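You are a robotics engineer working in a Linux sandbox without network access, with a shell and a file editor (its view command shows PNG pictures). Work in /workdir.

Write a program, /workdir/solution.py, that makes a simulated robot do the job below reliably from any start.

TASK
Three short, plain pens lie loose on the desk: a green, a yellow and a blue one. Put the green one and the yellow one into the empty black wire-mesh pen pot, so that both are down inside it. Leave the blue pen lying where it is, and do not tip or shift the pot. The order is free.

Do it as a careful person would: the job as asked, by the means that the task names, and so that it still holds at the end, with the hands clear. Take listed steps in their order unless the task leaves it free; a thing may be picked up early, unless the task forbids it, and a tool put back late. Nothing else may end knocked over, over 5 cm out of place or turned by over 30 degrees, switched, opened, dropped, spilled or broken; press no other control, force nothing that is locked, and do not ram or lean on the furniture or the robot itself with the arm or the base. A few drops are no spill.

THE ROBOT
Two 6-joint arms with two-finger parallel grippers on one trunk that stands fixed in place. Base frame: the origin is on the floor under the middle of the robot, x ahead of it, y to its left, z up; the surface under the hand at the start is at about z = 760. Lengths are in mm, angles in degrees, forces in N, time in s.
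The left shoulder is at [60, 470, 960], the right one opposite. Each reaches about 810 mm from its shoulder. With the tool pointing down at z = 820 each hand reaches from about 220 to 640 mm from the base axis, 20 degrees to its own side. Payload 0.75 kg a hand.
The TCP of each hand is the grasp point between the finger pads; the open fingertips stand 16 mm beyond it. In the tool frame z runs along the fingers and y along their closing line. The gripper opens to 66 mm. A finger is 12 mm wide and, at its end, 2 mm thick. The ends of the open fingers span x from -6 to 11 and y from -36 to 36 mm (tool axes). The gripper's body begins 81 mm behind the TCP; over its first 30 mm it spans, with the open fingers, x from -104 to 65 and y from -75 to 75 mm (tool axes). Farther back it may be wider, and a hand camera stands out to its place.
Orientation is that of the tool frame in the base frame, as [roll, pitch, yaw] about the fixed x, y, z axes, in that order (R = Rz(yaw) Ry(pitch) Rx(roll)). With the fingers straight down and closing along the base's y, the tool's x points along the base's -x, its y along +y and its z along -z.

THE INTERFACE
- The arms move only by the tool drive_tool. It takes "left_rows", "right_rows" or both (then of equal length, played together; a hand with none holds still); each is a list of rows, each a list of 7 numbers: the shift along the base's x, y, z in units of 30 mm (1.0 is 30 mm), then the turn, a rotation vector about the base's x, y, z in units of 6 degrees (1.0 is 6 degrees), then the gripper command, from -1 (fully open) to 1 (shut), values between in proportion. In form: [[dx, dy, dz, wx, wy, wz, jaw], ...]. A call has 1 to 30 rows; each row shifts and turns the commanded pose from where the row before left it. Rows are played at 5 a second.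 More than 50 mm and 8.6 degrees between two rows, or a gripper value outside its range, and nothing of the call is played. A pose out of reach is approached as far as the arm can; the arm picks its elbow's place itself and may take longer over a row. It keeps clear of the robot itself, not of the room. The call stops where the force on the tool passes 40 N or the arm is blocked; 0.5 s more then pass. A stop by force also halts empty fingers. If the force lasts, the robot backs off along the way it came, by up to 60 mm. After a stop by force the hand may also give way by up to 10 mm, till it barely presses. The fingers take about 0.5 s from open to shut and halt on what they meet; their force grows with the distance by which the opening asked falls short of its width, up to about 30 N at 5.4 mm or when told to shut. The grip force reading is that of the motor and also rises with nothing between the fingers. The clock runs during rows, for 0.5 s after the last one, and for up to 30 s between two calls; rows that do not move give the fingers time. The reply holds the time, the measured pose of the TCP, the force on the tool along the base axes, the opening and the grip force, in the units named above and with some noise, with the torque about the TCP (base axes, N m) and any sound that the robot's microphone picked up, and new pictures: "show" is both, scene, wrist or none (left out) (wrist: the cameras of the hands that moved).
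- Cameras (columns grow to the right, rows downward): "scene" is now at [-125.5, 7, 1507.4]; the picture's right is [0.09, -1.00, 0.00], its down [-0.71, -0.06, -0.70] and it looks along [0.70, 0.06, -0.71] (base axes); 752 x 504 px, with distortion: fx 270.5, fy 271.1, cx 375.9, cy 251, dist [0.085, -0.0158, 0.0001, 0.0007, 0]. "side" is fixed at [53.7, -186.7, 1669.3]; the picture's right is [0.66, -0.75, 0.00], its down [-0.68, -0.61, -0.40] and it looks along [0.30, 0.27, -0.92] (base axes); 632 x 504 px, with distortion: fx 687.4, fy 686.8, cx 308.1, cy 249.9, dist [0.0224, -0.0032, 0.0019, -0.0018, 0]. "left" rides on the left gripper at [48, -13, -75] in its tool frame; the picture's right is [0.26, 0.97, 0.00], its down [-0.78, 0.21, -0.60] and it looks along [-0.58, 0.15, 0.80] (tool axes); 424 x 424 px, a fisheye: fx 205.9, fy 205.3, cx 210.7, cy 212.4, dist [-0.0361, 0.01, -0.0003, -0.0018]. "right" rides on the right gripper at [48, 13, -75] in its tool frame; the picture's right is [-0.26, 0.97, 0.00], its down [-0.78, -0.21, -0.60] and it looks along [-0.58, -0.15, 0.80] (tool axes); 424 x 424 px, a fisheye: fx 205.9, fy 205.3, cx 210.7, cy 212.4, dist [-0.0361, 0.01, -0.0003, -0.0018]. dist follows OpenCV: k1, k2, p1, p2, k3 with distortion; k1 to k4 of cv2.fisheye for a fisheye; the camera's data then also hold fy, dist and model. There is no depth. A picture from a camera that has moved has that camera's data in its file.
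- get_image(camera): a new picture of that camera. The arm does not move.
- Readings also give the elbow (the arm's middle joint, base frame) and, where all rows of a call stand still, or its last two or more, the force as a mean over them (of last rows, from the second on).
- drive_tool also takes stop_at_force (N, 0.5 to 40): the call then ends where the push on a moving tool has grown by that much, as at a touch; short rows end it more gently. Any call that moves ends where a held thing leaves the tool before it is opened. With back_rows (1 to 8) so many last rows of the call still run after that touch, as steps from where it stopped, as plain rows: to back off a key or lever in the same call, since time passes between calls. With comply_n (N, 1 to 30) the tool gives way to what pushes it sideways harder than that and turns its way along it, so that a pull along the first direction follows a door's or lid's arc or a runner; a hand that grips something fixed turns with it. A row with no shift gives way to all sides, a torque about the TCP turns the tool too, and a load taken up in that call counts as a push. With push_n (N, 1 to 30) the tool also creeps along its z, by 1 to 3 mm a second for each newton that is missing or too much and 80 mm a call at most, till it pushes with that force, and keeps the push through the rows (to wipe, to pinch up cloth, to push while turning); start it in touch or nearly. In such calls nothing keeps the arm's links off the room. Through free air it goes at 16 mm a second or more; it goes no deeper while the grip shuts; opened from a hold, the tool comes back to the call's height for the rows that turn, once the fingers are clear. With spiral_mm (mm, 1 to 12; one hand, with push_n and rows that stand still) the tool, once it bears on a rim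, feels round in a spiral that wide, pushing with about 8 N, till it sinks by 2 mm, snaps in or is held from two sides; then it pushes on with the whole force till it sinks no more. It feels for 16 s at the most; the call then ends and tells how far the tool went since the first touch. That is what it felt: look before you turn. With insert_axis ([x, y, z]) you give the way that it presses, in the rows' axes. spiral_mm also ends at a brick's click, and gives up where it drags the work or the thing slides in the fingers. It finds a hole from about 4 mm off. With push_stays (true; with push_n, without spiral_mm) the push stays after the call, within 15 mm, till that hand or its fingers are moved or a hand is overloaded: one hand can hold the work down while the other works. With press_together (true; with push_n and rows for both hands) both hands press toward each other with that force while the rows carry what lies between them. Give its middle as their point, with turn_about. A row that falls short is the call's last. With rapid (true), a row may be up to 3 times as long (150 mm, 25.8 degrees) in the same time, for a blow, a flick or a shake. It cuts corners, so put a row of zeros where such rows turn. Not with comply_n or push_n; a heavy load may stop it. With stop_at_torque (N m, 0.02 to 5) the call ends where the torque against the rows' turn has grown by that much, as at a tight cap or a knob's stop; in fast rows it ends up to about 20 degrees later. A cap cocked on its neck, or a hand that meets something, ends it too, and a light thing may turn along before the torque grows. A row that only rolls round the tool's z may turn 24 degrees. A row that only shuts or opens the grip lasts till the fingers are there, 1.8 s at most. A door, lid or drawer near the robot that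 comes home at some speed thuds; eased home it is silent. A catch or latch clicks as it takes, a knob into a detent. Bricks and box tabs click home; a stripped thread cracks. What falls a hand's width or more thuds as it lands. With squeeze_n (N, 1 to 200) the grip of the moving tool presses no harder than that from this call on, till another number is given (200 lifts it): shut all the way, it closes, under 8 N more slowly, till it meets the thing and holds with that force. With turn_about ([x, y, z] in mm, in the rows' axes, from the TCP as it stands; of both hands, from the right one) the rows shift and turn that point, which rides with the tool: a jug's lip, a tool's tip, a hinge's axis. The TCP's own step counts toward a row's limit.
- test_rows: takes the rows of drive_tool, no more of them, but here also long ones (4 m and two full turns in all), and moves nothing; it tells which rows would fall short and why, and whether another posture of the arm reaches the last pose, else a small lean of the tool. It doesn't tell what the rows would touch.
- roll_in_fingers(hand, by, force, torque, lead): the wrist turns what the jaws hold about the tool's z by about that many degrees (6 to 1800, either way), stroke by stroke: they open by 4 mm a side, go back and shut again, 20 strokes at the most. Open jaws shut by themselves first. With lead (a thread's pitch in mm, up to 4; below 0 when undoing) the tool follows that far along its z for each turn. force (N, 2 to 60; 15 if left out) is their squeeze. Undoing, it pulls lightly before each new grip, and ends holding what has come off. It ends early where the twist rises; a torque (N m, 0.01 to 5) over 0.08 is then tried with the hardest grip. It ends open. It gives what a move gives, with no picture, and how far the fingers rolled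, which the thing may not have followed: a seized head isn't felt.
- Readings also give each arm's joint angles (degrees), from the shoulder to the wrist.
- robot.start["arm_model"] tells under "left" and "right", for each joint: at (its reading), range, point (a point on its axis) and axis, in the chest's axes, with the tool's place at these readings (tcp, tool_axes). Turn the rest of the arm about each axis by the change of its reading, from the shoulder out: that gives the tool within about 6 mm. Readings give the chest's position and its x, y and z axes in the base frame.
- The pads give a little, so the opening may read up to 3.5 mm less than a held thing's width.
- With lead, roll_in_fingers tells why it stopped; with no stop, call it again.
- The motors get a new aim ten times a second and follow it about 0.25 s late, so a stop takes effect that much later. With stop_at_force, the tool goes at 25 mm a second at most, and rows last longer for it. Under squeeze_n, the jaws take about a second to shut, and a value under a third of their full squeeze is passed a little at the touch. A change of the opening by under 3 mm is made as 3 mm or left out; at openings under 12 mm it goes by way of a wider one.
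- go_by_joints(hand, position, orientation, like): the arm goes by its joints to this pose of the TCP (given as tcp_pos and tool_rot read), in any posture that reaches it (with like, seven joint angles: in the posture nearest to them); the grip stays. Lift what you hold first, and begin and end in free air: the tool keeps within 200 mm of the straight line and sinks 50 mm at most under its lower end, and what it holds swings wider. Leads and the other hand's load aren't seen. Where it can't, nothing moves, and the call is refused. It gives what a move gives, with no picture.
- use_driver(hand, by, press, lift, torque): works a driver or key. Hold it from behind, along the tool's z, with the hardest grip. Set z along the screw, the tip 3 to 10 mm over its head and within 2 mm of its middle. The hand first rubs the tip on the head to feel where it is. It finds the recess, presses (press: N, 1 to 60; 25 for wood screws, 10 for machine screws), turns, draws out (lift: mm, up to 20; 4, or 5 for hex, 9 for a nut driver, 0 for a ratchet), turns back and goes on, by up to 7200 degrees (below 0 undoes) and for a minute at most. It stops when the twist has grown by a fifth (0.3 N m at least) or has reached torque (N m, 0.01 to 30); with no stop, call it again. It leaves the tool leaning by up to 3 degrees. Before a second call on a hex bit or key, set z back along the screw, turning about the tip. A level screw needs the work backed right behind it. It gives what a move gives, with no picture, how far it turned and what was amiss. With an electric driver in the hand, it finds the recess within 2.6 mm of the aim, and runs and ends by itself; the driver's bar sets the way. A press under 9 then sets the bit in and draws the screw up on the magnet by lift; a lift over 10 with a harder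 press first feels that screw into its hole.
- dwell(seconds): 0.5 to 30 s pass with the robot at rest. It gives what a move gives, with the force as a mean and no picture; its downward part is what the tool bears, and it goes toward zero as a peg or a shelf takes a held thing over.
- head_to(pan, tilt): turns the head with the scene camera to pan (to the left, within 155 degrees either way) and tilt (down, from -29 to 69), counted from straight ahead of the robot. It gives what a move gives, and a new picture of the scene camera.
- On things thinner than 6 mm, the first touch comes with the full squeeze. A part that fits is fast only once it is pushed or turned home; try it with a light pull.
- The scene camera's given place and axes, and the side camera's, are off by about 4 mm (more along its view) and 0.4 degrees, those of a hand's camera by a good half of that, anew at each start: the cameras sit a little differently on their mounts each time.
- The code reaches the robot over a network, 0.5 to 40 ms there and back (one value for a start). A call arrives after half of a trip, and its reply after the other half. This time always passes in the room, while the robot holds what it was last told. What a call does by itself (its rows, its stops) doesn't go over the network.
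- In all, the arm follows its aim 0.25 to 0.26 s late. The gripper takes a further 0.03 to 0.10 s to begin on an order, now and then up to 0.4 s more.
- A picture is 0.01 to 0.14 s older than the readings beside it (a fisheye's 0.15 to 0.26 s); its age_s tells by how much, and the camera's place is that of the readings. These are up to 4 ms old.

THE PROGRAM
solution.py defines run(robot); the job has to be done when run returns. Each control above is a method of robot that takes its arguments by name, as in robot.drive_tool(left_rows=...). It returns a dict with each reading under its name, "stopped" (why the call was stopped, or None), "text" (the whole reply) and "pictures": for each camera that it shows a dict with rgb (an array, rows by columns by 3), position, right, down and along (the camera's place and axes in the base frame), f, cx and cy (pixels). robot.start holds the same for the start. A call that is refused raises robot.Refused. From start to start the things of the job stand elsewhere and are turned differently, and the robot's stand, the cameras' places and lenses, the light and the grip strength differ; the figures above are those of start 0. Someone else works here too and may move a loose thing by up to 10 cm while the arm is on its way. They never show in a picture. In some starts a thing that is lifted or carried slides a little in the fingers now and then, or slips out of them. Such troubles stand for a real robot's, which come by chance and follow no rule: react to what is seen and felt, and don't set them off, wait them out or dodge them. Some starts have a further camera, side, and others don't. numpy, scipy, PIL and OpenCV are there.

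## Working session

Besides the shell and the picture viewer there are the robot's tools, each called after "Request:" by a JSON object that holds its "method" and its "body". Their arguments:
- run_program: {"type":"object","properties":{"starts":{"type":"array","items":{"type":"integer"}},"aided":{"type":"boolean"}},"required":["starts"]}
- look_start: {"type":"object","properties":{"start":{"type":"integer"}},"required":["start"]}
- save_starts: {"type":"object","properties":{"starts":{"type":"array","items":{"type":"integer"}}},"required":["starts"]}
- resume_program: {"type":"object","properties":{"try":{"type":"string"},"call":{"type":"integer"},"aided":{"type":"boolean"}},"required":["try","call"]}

Start 0 reads:
time: 0.0
left_tcp_pos: [323.6, 143.5, 1043.8]
left_tool_rot: [179.4, -0.4, 179.9]
left_wrist_force: [-0.5, -1.7, 0.4]
left_ft_torque: [0.03, 0.07, -0.03]
left_grip_width: 66.0
left_gripper_force: 0.0
left_joint angles: [51.1, 12.3, 0.0, 77.1, 0.0, 91.3, 51.0]
left_elbow: [137.0, 375.0, 1239.9]
right_tcp_pos: [329.8, -129.1, 1044.1]
right_tool_rot: [-179.5, -0.3, -179.9]
right_wrist_force: [0.0, -0.1, -0.2]
right_ft_torque: [-0.01, 0.03, 0.01]
right_grip_width: 66.0
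right_gripper_force: 0.2
right_joint angles: [51.7, 15.4, 0.0, 72.5, 0.0, 92.7, 51.5]
right_elbow: [145.0, -362.0, 1232.9]
chest position: [0.1, 0.0, 960.1]
chest axes: [[1.0, 0.0, 0.0], [0.0, 1.0, 0.0], [0.0, 0.0, 1.0]]
head pan, tilt: [4.9, 45.5]
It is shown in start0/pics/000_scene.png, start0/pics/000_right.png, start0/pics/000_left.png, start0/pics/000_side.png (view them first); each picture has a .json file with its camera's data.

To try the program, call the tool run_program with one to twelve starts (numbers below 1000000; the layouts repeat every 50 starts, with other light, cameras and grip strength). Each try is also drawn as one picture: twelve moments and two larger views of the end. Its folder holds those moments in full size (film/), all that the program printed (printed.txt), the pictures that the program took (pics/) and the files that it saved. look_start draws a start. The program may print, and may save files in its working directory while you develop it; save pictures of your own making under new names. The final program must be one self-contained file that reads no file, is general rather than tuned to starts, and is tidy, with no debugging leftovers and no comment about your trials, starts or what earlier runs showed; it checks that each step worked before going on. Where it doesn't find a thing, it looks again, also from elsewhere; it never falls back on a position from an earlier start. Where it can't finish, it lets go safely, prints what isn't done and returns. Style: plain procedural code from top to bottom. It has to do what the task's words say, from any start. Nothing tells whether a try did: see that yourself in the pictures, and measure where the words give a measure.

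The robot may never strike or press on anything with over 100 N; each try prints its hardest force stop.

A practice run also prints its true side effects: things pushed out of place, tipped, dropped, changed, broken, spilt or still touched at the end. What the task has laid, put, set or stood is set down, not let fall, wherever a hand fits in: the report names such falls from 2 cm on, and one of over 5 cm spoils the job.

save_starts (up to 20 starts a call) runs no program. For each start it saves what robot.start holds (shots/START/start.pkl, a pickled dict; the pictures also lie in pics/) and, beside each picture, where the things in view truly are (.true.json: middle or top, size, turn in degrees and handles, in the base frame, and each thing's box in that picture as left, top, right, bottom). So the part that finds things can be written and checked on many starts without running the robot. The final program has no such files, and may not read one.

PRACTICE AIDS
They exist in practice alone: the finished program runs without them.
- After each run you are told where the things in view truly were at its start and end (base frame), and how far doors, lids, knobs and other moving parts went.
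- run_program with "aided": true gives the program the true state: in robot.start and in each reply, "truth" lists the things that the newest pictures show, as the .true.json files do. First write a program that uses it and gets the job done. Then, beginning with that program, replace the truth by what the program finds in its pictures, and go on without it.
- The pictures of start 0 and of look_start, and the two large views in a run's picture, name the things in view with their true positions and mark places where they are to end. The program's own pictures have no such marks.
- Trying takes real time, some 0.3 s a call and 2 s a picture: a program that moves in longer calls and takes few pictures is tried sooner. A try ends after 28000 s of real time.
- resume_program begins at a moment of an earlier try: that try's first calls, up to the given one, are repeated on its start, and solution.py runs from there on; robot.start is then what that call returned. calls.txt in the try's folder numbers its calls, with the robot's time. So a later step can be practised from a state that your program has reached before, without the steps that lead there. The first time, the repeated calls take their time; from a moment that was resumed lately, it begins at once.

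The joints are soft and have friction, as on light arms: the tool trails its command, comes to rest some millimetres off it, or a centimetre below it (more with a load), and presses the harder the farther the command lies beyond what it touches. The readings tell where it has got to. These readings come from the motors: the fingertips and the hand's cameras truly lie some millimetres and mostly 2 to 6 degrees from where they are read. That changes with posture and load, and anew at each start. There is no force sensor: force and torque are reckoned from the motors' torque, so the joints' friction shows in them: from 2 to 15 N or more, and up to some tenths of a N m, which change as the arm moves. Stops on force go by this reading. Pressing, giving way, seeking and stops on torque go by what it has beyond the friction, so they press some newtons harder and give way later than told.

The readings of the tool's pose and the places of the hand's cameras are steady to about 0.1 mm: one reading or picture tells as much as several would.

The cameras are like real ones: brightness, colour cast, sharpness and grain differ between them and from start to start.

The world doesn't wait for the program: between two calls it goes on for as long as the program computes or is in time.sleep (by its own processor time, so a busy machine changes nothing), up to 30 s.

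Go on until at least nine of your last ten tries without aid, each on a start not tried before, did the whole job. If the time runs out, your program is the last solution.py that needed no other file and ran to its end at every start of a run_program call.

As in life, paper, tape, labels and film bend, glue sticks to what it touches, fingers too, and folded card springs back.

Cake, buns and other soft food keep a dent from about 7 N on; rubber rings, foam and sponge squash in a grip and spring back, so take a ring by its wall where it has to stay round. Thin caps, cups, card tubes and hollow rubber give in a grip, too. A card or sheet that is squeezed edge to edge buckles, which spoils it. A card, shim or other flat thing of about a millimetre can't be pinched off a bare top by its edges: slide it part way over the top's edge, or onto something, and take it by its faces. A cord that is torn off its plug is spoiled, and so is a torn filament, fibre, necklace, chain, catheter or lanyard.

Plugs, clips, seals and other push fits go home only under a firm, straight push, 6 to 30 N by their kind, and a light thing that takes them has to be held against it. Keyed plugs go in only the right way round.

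```bash
cd /workdir; ls -laR . | head -50; for f in start0/pics/*.json; do echo $f; cat $f; echo; done; nproc; free -g; python3 -c "import numpy, scipy, cv2, PIL; print(numpy.__version__, scipy.__version__, cv2.__version__, PIL.__version__)"; pip list 2>/dev/null
```

```text
.:
total 16
drwxr-xr-x  4 agent agent 4096 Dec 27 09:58 .
drwxr-xr-x 22 root  root  4096 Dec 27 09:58 ..
drwxr-xr-x  2 agent agent 4096 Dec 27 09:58 pics
drwxr-xr-x  3 agent agent 4096 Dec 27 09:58 start0

./pics:
total 8
drwxr-xr-x 2 agent agent 4096 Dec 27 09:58 .
drwxr-xr-x 4 agent agent 4096 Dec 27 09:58 ..

./start0:
total 12
drwxr-xr-x 3 agent agent 4096 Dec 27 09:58 .
drwxr-xr-x 4 agent agent 4096 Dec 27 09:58 ..
drwxr-xr-x 2 agent agent 4096 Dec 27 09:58 pics

./start0/pics:
total 1448
drwxr-xr-x 2 agent agent   4096 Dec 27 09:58 .
drwxr-xr-x 3 agent agent   4096 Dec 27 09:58 ..
-rw-r--r-- 1 agent agent    270 Jan  1  1970 000_left.json
-rw-r--r-- 1 agent agent 291268 Jan  1  1970 000_left.png
-rw-r--r-- 1 agent agent    273 Jan  1  1970 000_right.json
-rw-r--r-- 1 agent agent 223813 Jan  1  1970 000_right.png
-rw-r--r-- 1 agent agent    272 Jan  1  1970 000_scene.json
-rw-r--r-- 1 agent agent 480984 Jan  1  1970 000_scene.png
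-rw-r--r-- 1 agent agent    274 Jan  1  1970 000_side.json
-rw-r--r-- 1 agent agent 452821 Jan  1  1970 000_side.png
start0/pics/000_left.json
{"position": [277.0, 129.5, 1118.1], "right": [-0.255, 0.9669, 0.014], "down": [0.7799, 0.1971, 0.5941], "along": [0.5717, 0.1624, -0.8042], "f": 205.9, "cx": 210.7, "cy": 212.4, "fy": 205.3, "dist": [-0.0361, 0.01, -0.0003, -0.0018], "model": "fisheye", "age_s": 0.188}
start0/pics/000_right.json
{"position": [282.9, -115.8, 1118.8], "right": [0.2546, 0.967, -0.0073], "down": [0.7787, -0.2004, 0.5944], "along": [0.5733, -0.157, -0.8042], "f": 205.9, "cx": 210.7, "cy": 212.4, "fy": 205.3, "dist": [-0.0361, 0.01, -0.0003, -0.0018], "model": "fisheye", "age_s": 0.216}
start0/pics/000_scene.json
{"position": [-125.5, 7.0, 1507.4], "right": [0.0858, -0.9963, 0.0], "down": [-0.7111, -0.0612, -0.7004], "along": [0.6978, 0.0601, -0.7137], "f": 270.5, "cx": 375.9, "cy": 251.0, "fy": 271.1, "dist": [0.085, -0.0158, 0.0001, 0.0007, 0], "model": "radial", "age_s": 0.026}
start0/pics/000_side.json
{"position": [53.7, -186.7, 1669.3], "right": [0.6648, -0.747, 0.0], "down": [-0.6845, -0.6092, -0.4004], "along": [0.2991, 0.2662, -0.9163], "f": 687.4, "cx": 308.1, "cy": 249.9, "fy": 686.8, "dist": [0.0224, -0.0032, 0.0019, -0.0018, 0], "model": "radial", "age_s": 0.044}
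2
               total        used        free      shared  buff/cache   available
Mem:               3           0           3           0           0           3
Swap:              0           0           0
2.3.5 1.16.1 4.12.0 12.3.0
```

View /workdir/start0/pics/000_scene.png

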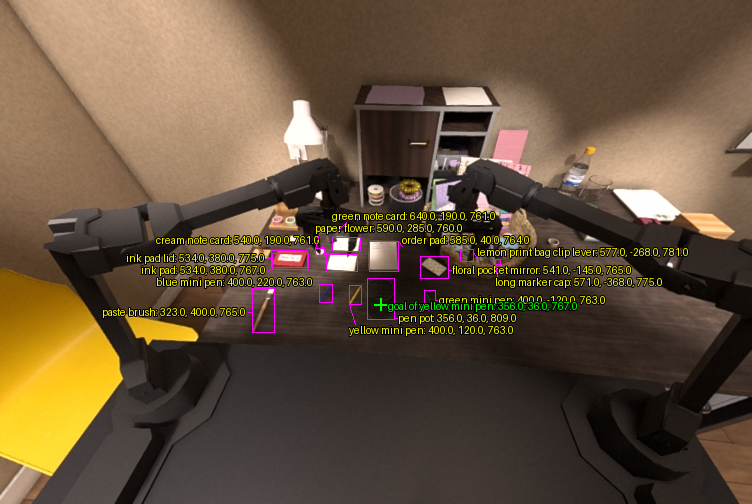

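View /workdir/start0/pics/000_right.png

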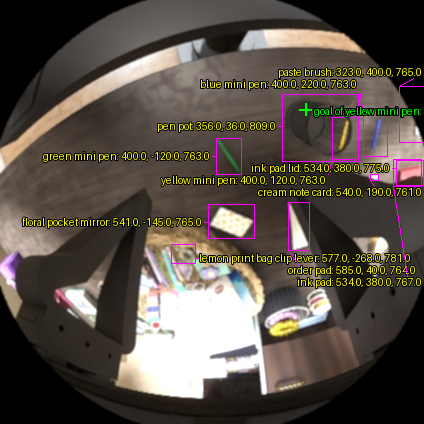

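View /workdir/start0/pics/000_left.png

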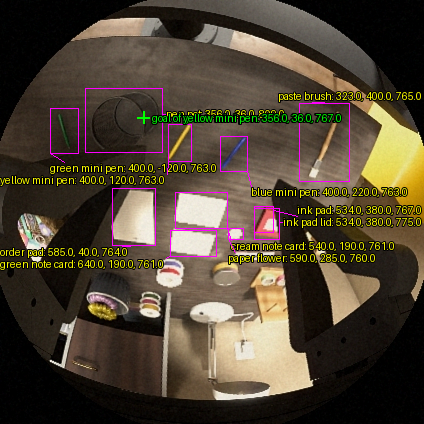

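View /workdir/start0/pics/000_side.png

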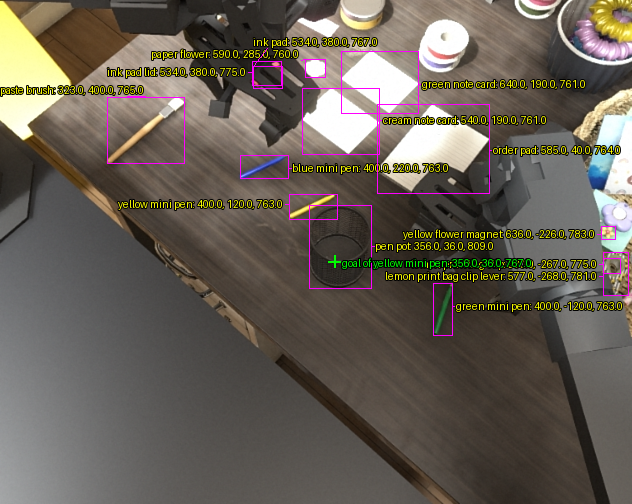

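Request:
{"method": "save_starts", "body": {"starts": [0,1,2,3,4,5,6,7,8,9,10,11,12,13,14,15,16,17,18,19]}}

```text
shots/0: start.pkl, pics/000_scene.true.json, pics/000_right.true.json, pics/000_left.true.json, pics/000_side.true.json
shots/1: start.pkl, pics/000_scene.true.json, pics/000_right.true.json, pics/000_left.true.json, pics/000_side.true.json
shots/2: start.pkl, pics/000_scene.true.json, pics/000_right.true.json, pics/000_left.true.json, pics/000_side.true.json
shots/3: start.pkl, pics/000_scene.true.json, pics/000_right.true.json, pics/000_left.true.json, pics/000_side.true.json
shots/4: start.pkl, pics/000_scene.true.json, pics/000_right.true.json, pics/000_left.true.json, pics/000_side.true.json
shots/5: start.pkl, pics/000_scene.true.json, pics/000_right.true.json, pics/000_left.true.json, pics/000_side.true.json
shots/6: start.pkl, pics/000_scene.true.json, pics/000_right.true.json, pics/000_left.true.json, pics/000_side.true.json
shots/7: start.pkl, pics/000_scene.true.json, pics/000_right.true.json, pics/000_left.true.json, pics/000_side.true.json
shots/8: start.pkl, pics/000_scene.true.json, pics/000_right.true.json, pics/000_left.true.json, pics/000_side.true.json
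shots/9: start.pkl, pics/000_scene.true.json, pics/000_right.true.json, pics/000_left.true.json, pics/000_side.true.json
shots/10: start.pkl, pics/000_scene.true.json, pics/000_right.true.json, pics/000_left.true.json, pics/000_side.true.json
shots/11: start.pkl, pics/000_scene.true.json, pics/000_right.true.json, pics/000_left.true.json, pics/000_side.true.json
shots/12: start.pkl, pics/000_scene.true.json, pics/000_right.true.json, pics/000_left.true.json, pics/000_side.true.json
shots/13: start.pkl, pics/000_scene.true.json, pics/000_right.true.json, pics/000_left.true.json, pics/000_side.true.json
shots/14: start.pkl, pics/000_scene.true.json, pics/000_right.true.json, pics/000_left.true.json, pics/000_side.true.json
shots/15: start.pkl, pics/000_scene.true.json, pics/000_right.true.json, pics/000_left.true.json, pics/000_side.true.json
shots/16: start.pkl, pics/000_scene.true.json, pics/000_right.true.json, pics/000_left.true.json, pics/000_side.true.json
shots/17: start.pkl, pics/000_scene.true.json, pics/000_right.true.json, pics/000_left.true.json, pics/000_side.true.json
shots/18: start.pkl, pics/000_scene.true.json, pics/000_right.true.json, pics/000_left.true.json, pics/000_side.true.json
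shots/19: start.pkl, pics/000_scene.true.json, pics/000_right.true.json, pics/000_left.true.json, pics/000_side.true.json
```

```bash
cd /workdir; ls -R shots/0 shots/1; cat shots/0/pics/000_scene.true.json; echo; python3 -c "
import pickle
s=pickle.load(open('shots/0/start.pkl','rb'))
for k,v in s.items():
    if k=='pictures':
        for c,p in v.items(): print(c,{a:(b if a!='rgb' else b.shape) for a,b in p.items()})
    else: print(k,':',v)
"
```

```text
shots/0:
pics
start.pkl

shots/0/pics:
000_left.json
000_left.png
000_left.true.json
000_right.json
000_right.png
000_right.true.json
000_scene.json
000_scene.png
000_scene.true.json
000_side.json
000_side.png
000_side.true.json

shots/1:
pics
start.pkl

shots/1/pics:
000_left.json
000_left.png
000_left.true.json
000_right.json
000_right.png
000_right.true.json
000_scene.json
000_scene.png
000_scene.true.json
000_side.json
000_side.png
000_side.true.json
{"time_s": 0.0, "things": [{"name": "green mini pen", "centre": [400.0, -120.0, 763.0], "size": [7.0, 7.0, 80.0], "yaw": -70.0, "tilt": 90, "foot_top_z": [760.0, 767.0], "box": [424, 290, 435, 310]}, {"name": "pen pot", "centre": [356.0, 36.0, 809.0], "size": [80.0, 80.0, 98.0], "yaw": -93.0, "tilt": 0, "foot_top_z": [760.0, 858.0], "box": [367, 278, 394, 319]}, {"name": "yellow mini pen", "centre": [400.0, 120.0, 763.0], "size": [7.0, 7.0, 80.0], "yaw": -110.0, "tilt": 90, "foot_top_z": [760.0, 767.0], "box": [349, 285, 361, 304]}, {"name": "blue mini pen", "centre": [400.0, 220.0, 763.0], "size": [7.0, 7.0, 80.0], "yaw": -110.0, "tilt": 90, "foot_top_z": [760.0, 767.0], "box": [319, 284, 332, 302]}, {"name": "floral pocket mirror", "centre": [541.0, -145.0, 765.0], "size": [85.0, 56.0, 9.0], "yaw": -130.0, "tilt": 0, "foot_top_z": [760.0, 769.0], "box": [420, 256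, 448, 278]}, {"name": "cream note card", "centre": [540.0, 190.0, 761.0], "size": [100.0, 75.0, 1.0], "yaw": -90.0, "tilt": 0, "foot_top_z": [760.0, 761.0], "box": [326, 254, 357, 271]}, {"name": "paste brush", "centre": [323.0, 400.0, 765.0], "size": [18.0, 11.0, 155.0], "yaw": -90.0, "tilt": 90, "foot_top_z": [760.0, 771.0], "box": [252, 288, 274, 332]}, {"name": "lemon print bag clip lever", "centre": [577.0, -268.0, 781.0], "moves": "turns", "axis": [-0.35, 0.94, 0.0], "pivot": [576.0, -269.0, 780.0], "now": -0.0, "shut_open": [0.0, 20.0], "box": [460, 249, 473, 261]}, {"name": "lemon print bag clip", "centre": [580.0, -267.0, 775.0], "size": [34.0, 75.0, 11.0], "yaw": -69.0, "tilt": 0, "foot_top_z": [769.0, 780.0]}, {"name": "order pad", "centre": [585.0, 40.0, 764.0], "size": [105.0, 148.0, 8.0], "yaw": -86.0, "tilt": 0, "foot_top_z": [760.0, 768.0], "box": [369, 241, 398, 271]}, {"name": "paper flower", "centre": [590.0, 285.0, 760.0], "size": [36.0, 31.0, 1.0], "yaw": -80.0, "tilt": 0, "foot_top_z": [760.0, 761.0], "box": [315, 248, 324, 255]}, {"name": "ink pad lid", "centre": [534.0, 380.0, 775.0], "handles": [[498.0, 380.0, 773.0]], "moves": "turns", "axis": [0.0, 1.0, 0.0], "pivot": [570.0, 380.0, 770.0], "now": -0.0, "shut_open": [0.0, 178.0], "box": [271, 250, 307, 267]}, {"name": "yellow flower magnet", "centre": [636.0, -226.0, 783.0], "size": [20.0, 20.0, 10.0], "yaw": -90.0, "tilt": 0, "foot_top_z": [778.0, 788.0]}, {"name": "ink pad", "centre": [534.0, 380.0, 767.0], "size": [110.0, 72.0, 14.0], "yaw": -90.0, "tilt": 0, "foot_top_z": [760.0, 773.0], "box": [272, 253, 308, 269]}, {"name": "green note card", "centre": [640.0, 190.0, 761.0], "size": [100.0, 75.0, 1.0], "yaw": -90.0, "tilt": 0, "foot_top_z": [760.0, 761.0], "box": [332, 237, 360, 251]}, {"name":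 "long marker cap", "centre": [571.0, -368.0, 775.0], "size": [12.0, 12.0, 29.0], "yaw": 83.0, "tilt": 90, "foot_top_z": [769.0, 781.0], "box": [495, 259, 500, 264]}]}
stopped : None
text : time: 0.0
left_tcp_pos: [323.6, 143.5, 1043.8]
left_tool_rot: [179.4, -0.4, 179.9]
left_wrist_force: [-0.5, -1.7, 0.4]
left_ft_torque: [0.03, 0.07, -0.03]
left_grip_width: 66.0
left_gripper_force: 0.0
left_joint angles: [51.1, 12.3, 0.0, 77.1, 0.0, 91.3, 51.0]
left_elbow: [137.0, 375.0, 1239.9]
right_tcp_pos: [329.8, -129.1, 1044.1]
right_tool_rot: [-179.5, -0.3, -179.9]
right_wrist_force: [0.0, -0.1, -0.2]
right_ft_torque: [-0.01, 0.03, 0.01]
right_grip_width: 66.0
right_gripper_force: 0.2
right_joint angles: [51.7, 15.4, 0.0, 72.5, 0.0, 92.7, 51.5]
right_elbow: [145.0, -362.0, 1232.9]
chest position: [0.1, 0.0, 960.1]
chest axes: [[1.0, 0.0, 0.0], [0.0, 1.0, 0.0], [0.0, 0.0, 1.0]]
head pan, tilt: [4.9, 45.5]
time : 0.0
left_tcp_pos : [323.6, 143.5, 1043.8]
left_tool_rot : [179.4, -0.4, 179.9]
left_wrist_force : [-0.5, -1.7, 0.4]
left_ft_torque : [0.03, 0.07, -0.03]
left_grip_width : 66.0
left_gripper_force : 0.0
left_joint angles : [51.1, 12.3, 0.0, 77.1, 0.0, 91.3, 51.0]
left_elbow : [137.0, 375.0, 1239.9]
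right_tcp_pos : [329.8, -129.1, 1044.1]
right_tool_rot : [-179.5, -0.3, -179.9]
right_wrist_force : [0.0, -0.1, -0.2]
right_ft_torque : [-0.01, 0.03, 0.01]
right_grip_width : 66.0
right_gripper_force : 0.2
right_joint angles : [51.7, 15.4, 0.0, 72.5, 0.0, 92.7, 51.5]
right_elbow : [145.0, -362.0, 1232.9]
chest position : [0.1, 0.0, 960.1]
chest axes : [[1.0, 0.0, 0.0], [0.0, 1.0, 0.0], [0.0, 0.0, 1.0]]
head pan, tilt : [4.9, 45.5]
scene {'position': array([-125.5,    7. , 1507.4]), 'right': array([ 0.0858, -0.9963,  0.    ]), 'down': array([-0.7111, -0.0612, -0.7004]), 'along': array([ 0.6978,  0.0601, -0.7137]), 'f': 270.5, 'cx': 375.9, 'cy': 251.0, 'fy': 271.1, 'dist': array([ 0.085 , -0.0158,  0.0001,  0.0007,  0.    ]), 'model': 'radial', 'age_s': 0.026, 'rgb': (504, 752, 3)}
right {'position': array([ 282.9, -115.8, 1118.8]), 'right': array([ 0.2546,  0.967 , -0.0073]), 'down': array([ 0.7787, -0.2004,  0.5944]), 'along': array([ 0.5733, -0.157 , -0.8042]), 'f': 205.9, 'cx': 210.7, 'cy': 212.4, 'fy': 205.3, 'dist': array([-0.0361,  0.01  , -0.0003, -0.0018]), 'model': 'fisheye', 'age_s': 0.216, 'rgb': (424, 424, 3)}
left {'position': array([ 277. ,  129.5, 1118.1]), 'right': array([-0.255 ,  0.9669,  0.014 ]), 'down': array([0.7799, 0.1971, 0.5941]), 'along': array([ 0.5717,  0.1624, -0.8042]), 'f': 205.9, 'cx': 210.7, 'cy': 212.4, 'fy': 205.3, 'dist': array([-0.0361,  0.01  , -0.0003, -0.0018]), 'model': 'fisheye', 'age_s': 0.188, 'rgb': (424, 424, 3)}
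side {'position': array([  53.7, -186.7, 1669.3]), 'right': array([ 0.6648, -0.747 ,  0.    ]), 'down': array([-0.6845, -0.6092, -0.4004]), 'along': array([ 0.2991,  0.2662, -0.9163]), 'f': 687.4, 'cx': 308.1, 'cy': 249.9, 'fy': 686.8, 'dist': array([ 0.0224, -0.0032,  0.0019, -0.0018,  0.    ]), 'model': 'radial', 'age_s': 0.044, 'rgb': (504, 632, 3)}
arm_model : {'left': {'at': [51.08, 12.33, 0.0, 77.08, -0.02, 91.33, 50.96], 'range': [[-175.0, 175.0], [-104.0, 70.0], [0.0, 0.0], [2.0, 178.0], [-175.0, 175.0], [-105.0, 126.0], [-175.0, 175.0]], 'point': [[60.0, 470.0, -48.0], [60.0, 470.0, 0.0], [60.0, 470.0, 0.0], [136.8, 374.9, 280.4], [262.4, 219.3, 282.4], [325.2, 141.5, 283.4], [324.4, 142.6, 178.7]], 'axis': [[0.0, 0.0, -1.0], [0.7781, 0.6282, 0.0], [0.0, 0.0, 0.0], [0.7781, 0.6282, 0.0], [-0.6282, 0.778, -0.0102], [0.7781, 0.6282, 0.0004], [0.0079, -0.0104, 0.9999]], 'slides': [False, False, False, False, False, False, False], 'tcp': [323.7, 143.6, 83.7], 'tool_axes': [[-1.0, 0.0013, 0.0072], [0.0014, 0.9999, 0.0104], [-0.0071, 0.0104, -0.9999]]}, 'right': {'at': [51.66, 15.43, 0.0, 72.55, -0.05, 92.65, 51.53], 'range': [[-175.0, 175.0], [-104.0, 70.0], [0.0, 0.0], [2.0, 178.0], [-175.0, 175.0], [-105.0, 126.0], [-175.0, 175.0]], 'point': [[60.0, -470.0, -48.1], [60.0, -470.0, 0.0], [60.0, -470.0, 0.0], [145.1, -362.4, 273.3], [269.1, -205.6, 280.4], [331.1, -127.2, 283.9], [330.5, -128.2, 179.2]], 'axis': [[0.0, 0.0, 1.0], [-0.7843, 0.6203, 0.0], [0.0, 0.0, 0.0], [-0.7843, 0.6203, 0.0], [0.6199, 0.7839, 0.0353], [-0.7843, 0.6203, -0.0008], [-0.0062, -0.0092, -0.9999]], 'slides': [False, False, False, False, False, False, False], 'tcp': [329.9, -129.0, 84.2], 'tool_axes': [[-1.0, -0.0014, 0.0054], [-0.0015, 1.0, -0.0092], [-0.0054, -0.0092, -0.9999]]}}
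```

```bash
cd /workdir; cat > lay.py <<'E'
import json,glob,pickle,sys,os
import numpy as np
for s in sorted(int(x) for x in os.listdir('shots')):
    T={}
    for f in glob.glob(f'shots/{s}/pics/*.true.json'):
        for t in json.load(open(f))['things']: T[t['name']]=t
    st=pickle.load(open(f'shots/{s}/start.pkl','rb'))
    o=f'{s:3d} '
    for n in ['pen pot','green mini pen','yellow mini pen','blue mini pen']:
        t=T.get(n)
        o+= f"{n[:3]} {t['centre']} {t['yaw']} | " if t else f'{n} none | '
    print(o, T['pen pot']['size'],T['green mini pen']['size'],list(st['pictures']), st['left_tcp_pos'],st['right_tcp_pos'],st['head pan, tilt'])
    print('      others:',[(n,[int(v) for v in t['centre']]) for n,t in T.items() if 'mini pen' not in n and n!='pen pot' and t['centre'][0]<520])
E
python3 lay.py
python3 - <<'E'
from PIL import Image
import os
os.makedirs('/workdir/v',exist_ok=True)
for cam,(w,h),n in [('scene',(752,504),2),('left',(424,424),4),('right',(424,424),4)]:
    per=6 if cam=='scene' else 12
    for k in range(0,20,per):
        im=Image.new('RGB',(w*n,h*3))
        for i in range(per):
            if k+i<20: im.paste(Image.open(f'/workdir/shots/{k+i}/pics/000_{cam}.png'),((i%n)*w,(i//n)*h))
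        im.save(f'/workdir/v/{cam}_{k}.png')
E
```

```text
  0 pen [356.0, 36.0, 809.0] -93.0 | gre [400.0, -120.0, 763.0] -70.0 | yel [400.0, 120.0, 763.0] -110.0 | blu [400.0, 220.0, 763.0] -110.0 |  [80.0, 80.0, 98.0] [7.0, 7.0, 80.0] ['scene', 'right', 'left', 'side'] [323.6, 143.5, 1043.8] [329.8, -129.1, 1044.1] [4.9, 45.5]
      others: [('paste brush', [323, 400, 765])]
  1 pen [400.0, -19.0, 809.0] 28.0 | gre [400.0, -120.0, 763.0] -70.0 | yel [400.0, 120.0, 763.0] -110.0 | blu [400.0, 220.0, 763.0] -110.0 |  [80.0, 80.0, 98.0] [7.0, 7.0, 80.0] ['scene', 'right', 'left', 'side'] [324.1, 142.1, 1044.1] [314.7, -161.3, 1043.9] [11.1, 47.4]
      others: [('paste brush', [323, 400, 765])]
  2 pen [387.0, 57.0, 809.0] 92.0 | gre [450.0, -120.0, 763.0] -70.0 | yel [450.0, 120.0, 763.0] -110.0 | blu [450.0, 220.0, 763.0] -110.0 |  [80.0, 80.0, 98.0] [7.0, 7.0, 80.0] ['scene', 'right', 'left', 'side'] [323.7, 143.7, 1044.1] [329.7, -128.5, 1044.0] [5.3, 51.7]
      others: [('paste brush', [373, 400, 765])]
  3 pen [328.0, 63.0, 809.0] -132.0 | gre [400.0, -70.0, 763.0] -70.0 | yel [400.0, 170.0, 763.0] -110.0 | blu [400.0, 270.0, 763.0] -110.0 |  [80.0, 80.0, 98.0] [7.0, 7.0, 80.0] ['scene', 'right', 'left', 'side'] [315.5, 161.5, 1044.3] [271.9, -101.2, 1070.2] [6.2, 49.6]
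      others: [('paste brush', [323, 450, 765])]
  4 pen [453.0, -34.0, 809.0] -92.0 | gre [400.0, -120.0, 763.0] -70.0 | yel [400.0, 120.0, 763.0] -110.0 | blu [400.0, 220.0, 763.0] -110.0 |  [80.0, 80.0, 98.0] [7.0, 7.0, 80.0] ['scene', 'right', 'left', 'side'] [335.6, 114.1, 1043.2] [327.8, -133.9, 1044.2] [14.0, 56.1]
      others: [('paste brush', [323, 400, 765])]
  5 pen [399.0, 99.0, 809.0] 75.0 | gre [450.0, -70.0, 763.0] -70.0 | yel [450.0, 170.0, 763.0] -110.0 | blu [450.0, 270.0, 763.0] -110.0 |  [80.0, 80.0, 98.0] [7.0, 7.0, 80.0] ['scene', 'right', 'left', 'side'] [296.1, 195.7, 1092.0] [336.3, -112.2, 1043.4] [13.2, 58.2]
      others: [('paste brush', [373, 450, 765])]
  6 pen [368.0, 43.0, 809.0] -163.0 | gre [450.0, -70.0, 763.0] -70.0 | yel [450.0, 170.0, 763.0] -110.0 | blu [450.0, 270.0, 763.0] -110.0 |  [80.0, 80.0, 98.0] [7.0, 7.0, 80.0] ['scene', 'right', 'left', 'side'] [295.7, 195.8, 1134.7] [278.9, -78.3, 1092.4] [-11.2, 55.4]
      others: []
  7 pen [340.0, 28.0, 809.0] 39.0 | gre [400.0, -120.0, 763.0] -70.0 | yel [400.0, 120.0, 763.0] -110.0 | blu [400.0, 220.0, 763.0] -110.0 |  [80.0, 80.0, 98.0] [7.0, 7.0, 80.0] ['scene', 'right', 'left', 'side'] [329.7, 128.5, 1043.7] [329.5, -129.2, 1043.4] [22.7, 54.6]
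      others: [('paste brush', [323, 400, 765])]
  8 pen [387.0, 13.0, 809.0] -169.0 | gre [400.0, -120.0, 763.0] -70.0 | yel [400.0, 120.0, 763.0] -110.0 | blu [400.0, 220.0, 763.0] -110.0 |  [80.0, 80.0, 98.0] [7.0, 7.0, 80.0] ['scene', 'right', 'left', 'side'] [327.1, 136.4, 1043.8] [262.5, -123.9, 1082.0] [15.4, 59.7]
      others: [('paste brush', [323, 400, 765])]
  9 pen [377.0, 28.0, 809.0] 159.0 | gre [400.0, -120.0, 763.0] -70.0 | yel [400.0, 120.0, 763.0] -110.0 | blu [400.0, 220.0, 763.0] -110.0 |  [80.0, 80.0, 98.0] [7.0, 7.0, 80.0] ['scene', 'right', 'left', 'side'] [312.8, 166.3, 1097.3] [262.1, -124.2, 1077.3] [19.2, 51.3]
      others: [('paste brush', [323, 400, 765])]
 10 pen [409.0, 4.0, 809.0] -162.0 | gre [400.0, -120.0, 763.0] -70.0 | yel [400.0, 120.0, 763.0] -110.0 | blu [400.0, 220.0, 763.0] -110.0 |  [80.0, 80.0, 98.0] [7.0, 7.0, 80.0] ['scene', 'right', 'left', 'side'] [264.1, 119.9, 1101.5] [319.5, -152.9, 1043.9] [5.6, 44.4]
      others: [('paste brush', [323, 400, 765])]
 11 pen [366.0, 30.0, 809.0] -165.0 | gre [400.0, -120.0, 763.0] -70.0 | yel [400.0, 120.0, 763.0] -110.0 | blu [400.0, 220.0, 763.0] -110.0 |  [80.0, 80.0, 98.0] [7.0, 7.0, 80.0] ['scene', 'right', 'left', 'side'] [330.8, 126.2, 1043.7] [332.0, -122.5, 1044.3] [-14.0, 66.2]
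      others: [('paste brush', [323, 400, 765])]
 12 pen [432.0, -14.0, 809.0] -5.0 | gre [450.0, -120.0, 763.0] -70.0 | yel [450.0, 120.0, 763.0] -110.0 | blu [450.0, 220.0, 763.0] -110.0 |  [80.0, 80.0, 98.0] [7.0, 7.0, 80.0] ['scene', 'right', 'left', 'side'] [329.6, 128.7, 1043.1] [322.9, -144.8, 1044.3] [17.4, 43.3]
      others: [('paste brush', [373, 400, 765])]
 13 pen [320.0, -90.0, 809.0] 48.0 | gre [400.0, -170.0, 763.0] -70.0 | yel [400.0, 70.0, 763.0] -110.0 | blu [400.0, 170.0, 763.0] -110.0 |  [80.0, 80.0, 98.0] [7.0, 7.0, 80.0] ['scene', 'right', 'left', 'side'] [287.0, 43.3, 1042.4] [311.8, -167.8, 1075.2] [-19.7, 63.5]
      others: [('paste brush', [323, 350, 765])]
 14 pen [392.0, -69.0, 809.0] -55.0 | gre [450.0, -170.0, 763.0] -70.0 | yel [450.0, 70.0, 763.0] -110.0 | blu [450.0, 170.0, 763.0] -110.0 |  [80.0, 80.0, 98.0] [7.0, 7.0, 80.0] ['scene', 'right', 'left', 'side'] [285.3, 55.3, 1079.4] [308.8, -173.3, 1079.1] [-5.2, 42.1]
      others: [('paste brush', [373, 350, 765])]
 15 pen [425.0, -42.0, 809.0] 12.0 | gre [400.0, -120.0, 763.0] -70.0 | yel [400.0, 120.0, 763.0] -110.0 | blu [400.0, 220.0, 763.0] -110.0 |  [80.0, 80.0, 98.0] [7.0, 7.0, 80.0] ['scene', 'right', 'left', 'side'] [320.5, 150.6, 1044.3] [310.7, -169.6, 1091.6] [5.2, 63.1]
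      others: [('paste brush', [323, 400, 765])]
 16 pen [366.0, 36.0, 809.0] -126.0 | gre [400.0, -120.0, 763.0] -70.0 | yel [400.0, 120.0, 763.0] -110.0 | blu [400.0, 220.0, 763.0] -110.0 |  [80.0, 80.0, 98.0] [7.0, 7.0, 80.0] ['scene', 'right', 'left', 'side'] [332.6, 121.6, 1043.3] [323.9, -142.7, 1043.8] [-18.3, 65.0]
      others: [('paste brush', [323, 400, 765])]
 17 pen [387.0, 5.0, 809.0] 21.0 | gre [450.0, -70.0, 763.0] -70.0 | yel [450.0, 170.0, 763.0] -110.0 | blu [450.0, 270.0, 763.0] -110.0 |  [80.0, 80.0, 98.0] [7.0, 7.0, 80.0] ['scene', 'right', 'left', 'side'] [327.7, 133.9, 1043.6] [268.7, -109.5, 1100.6] [8.9, 50.3]
      others: [('paste brush', [373, 450, 765])]
 18 pen [415.0, 60.0, 809.0] 118.0 | gre [400.0, -70.0, 763.0] -70.0 | yel [400.0, 170.0, 763.0] -110.0 | blu [400.0, 270.0, 763.0] -110.0 |  [80.0, 80.0, 98.0] [7.0, 7.0, 80.0] ['scene', 'right', 'left', 'side'] [349.3, 230.6, 1044.4] [332.1, -124.3, 1044.3] [-16.4, 49.5]
      others: [('paste brush', [323, 450, 765])]
 19 pen [339.0, -13.0, 809.0] 64.0 | gre [400.0, -120.0, 763.0] -70.0 | yel [400.0, 120.0, 763.0] -110.0 | blu [400.0, 220.0, 763.0] -110.0 |  [80.0, 80.0, 98.0] [7.0, 7.0, 80.0] ['scene', 'right', 'left', 'side'] [338.8, 103.3, 1042.6] [259.5, -129.3, 1100.5] [3.2, 61.2]
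      others: [('paste brush', [323, 400, 765])]
```

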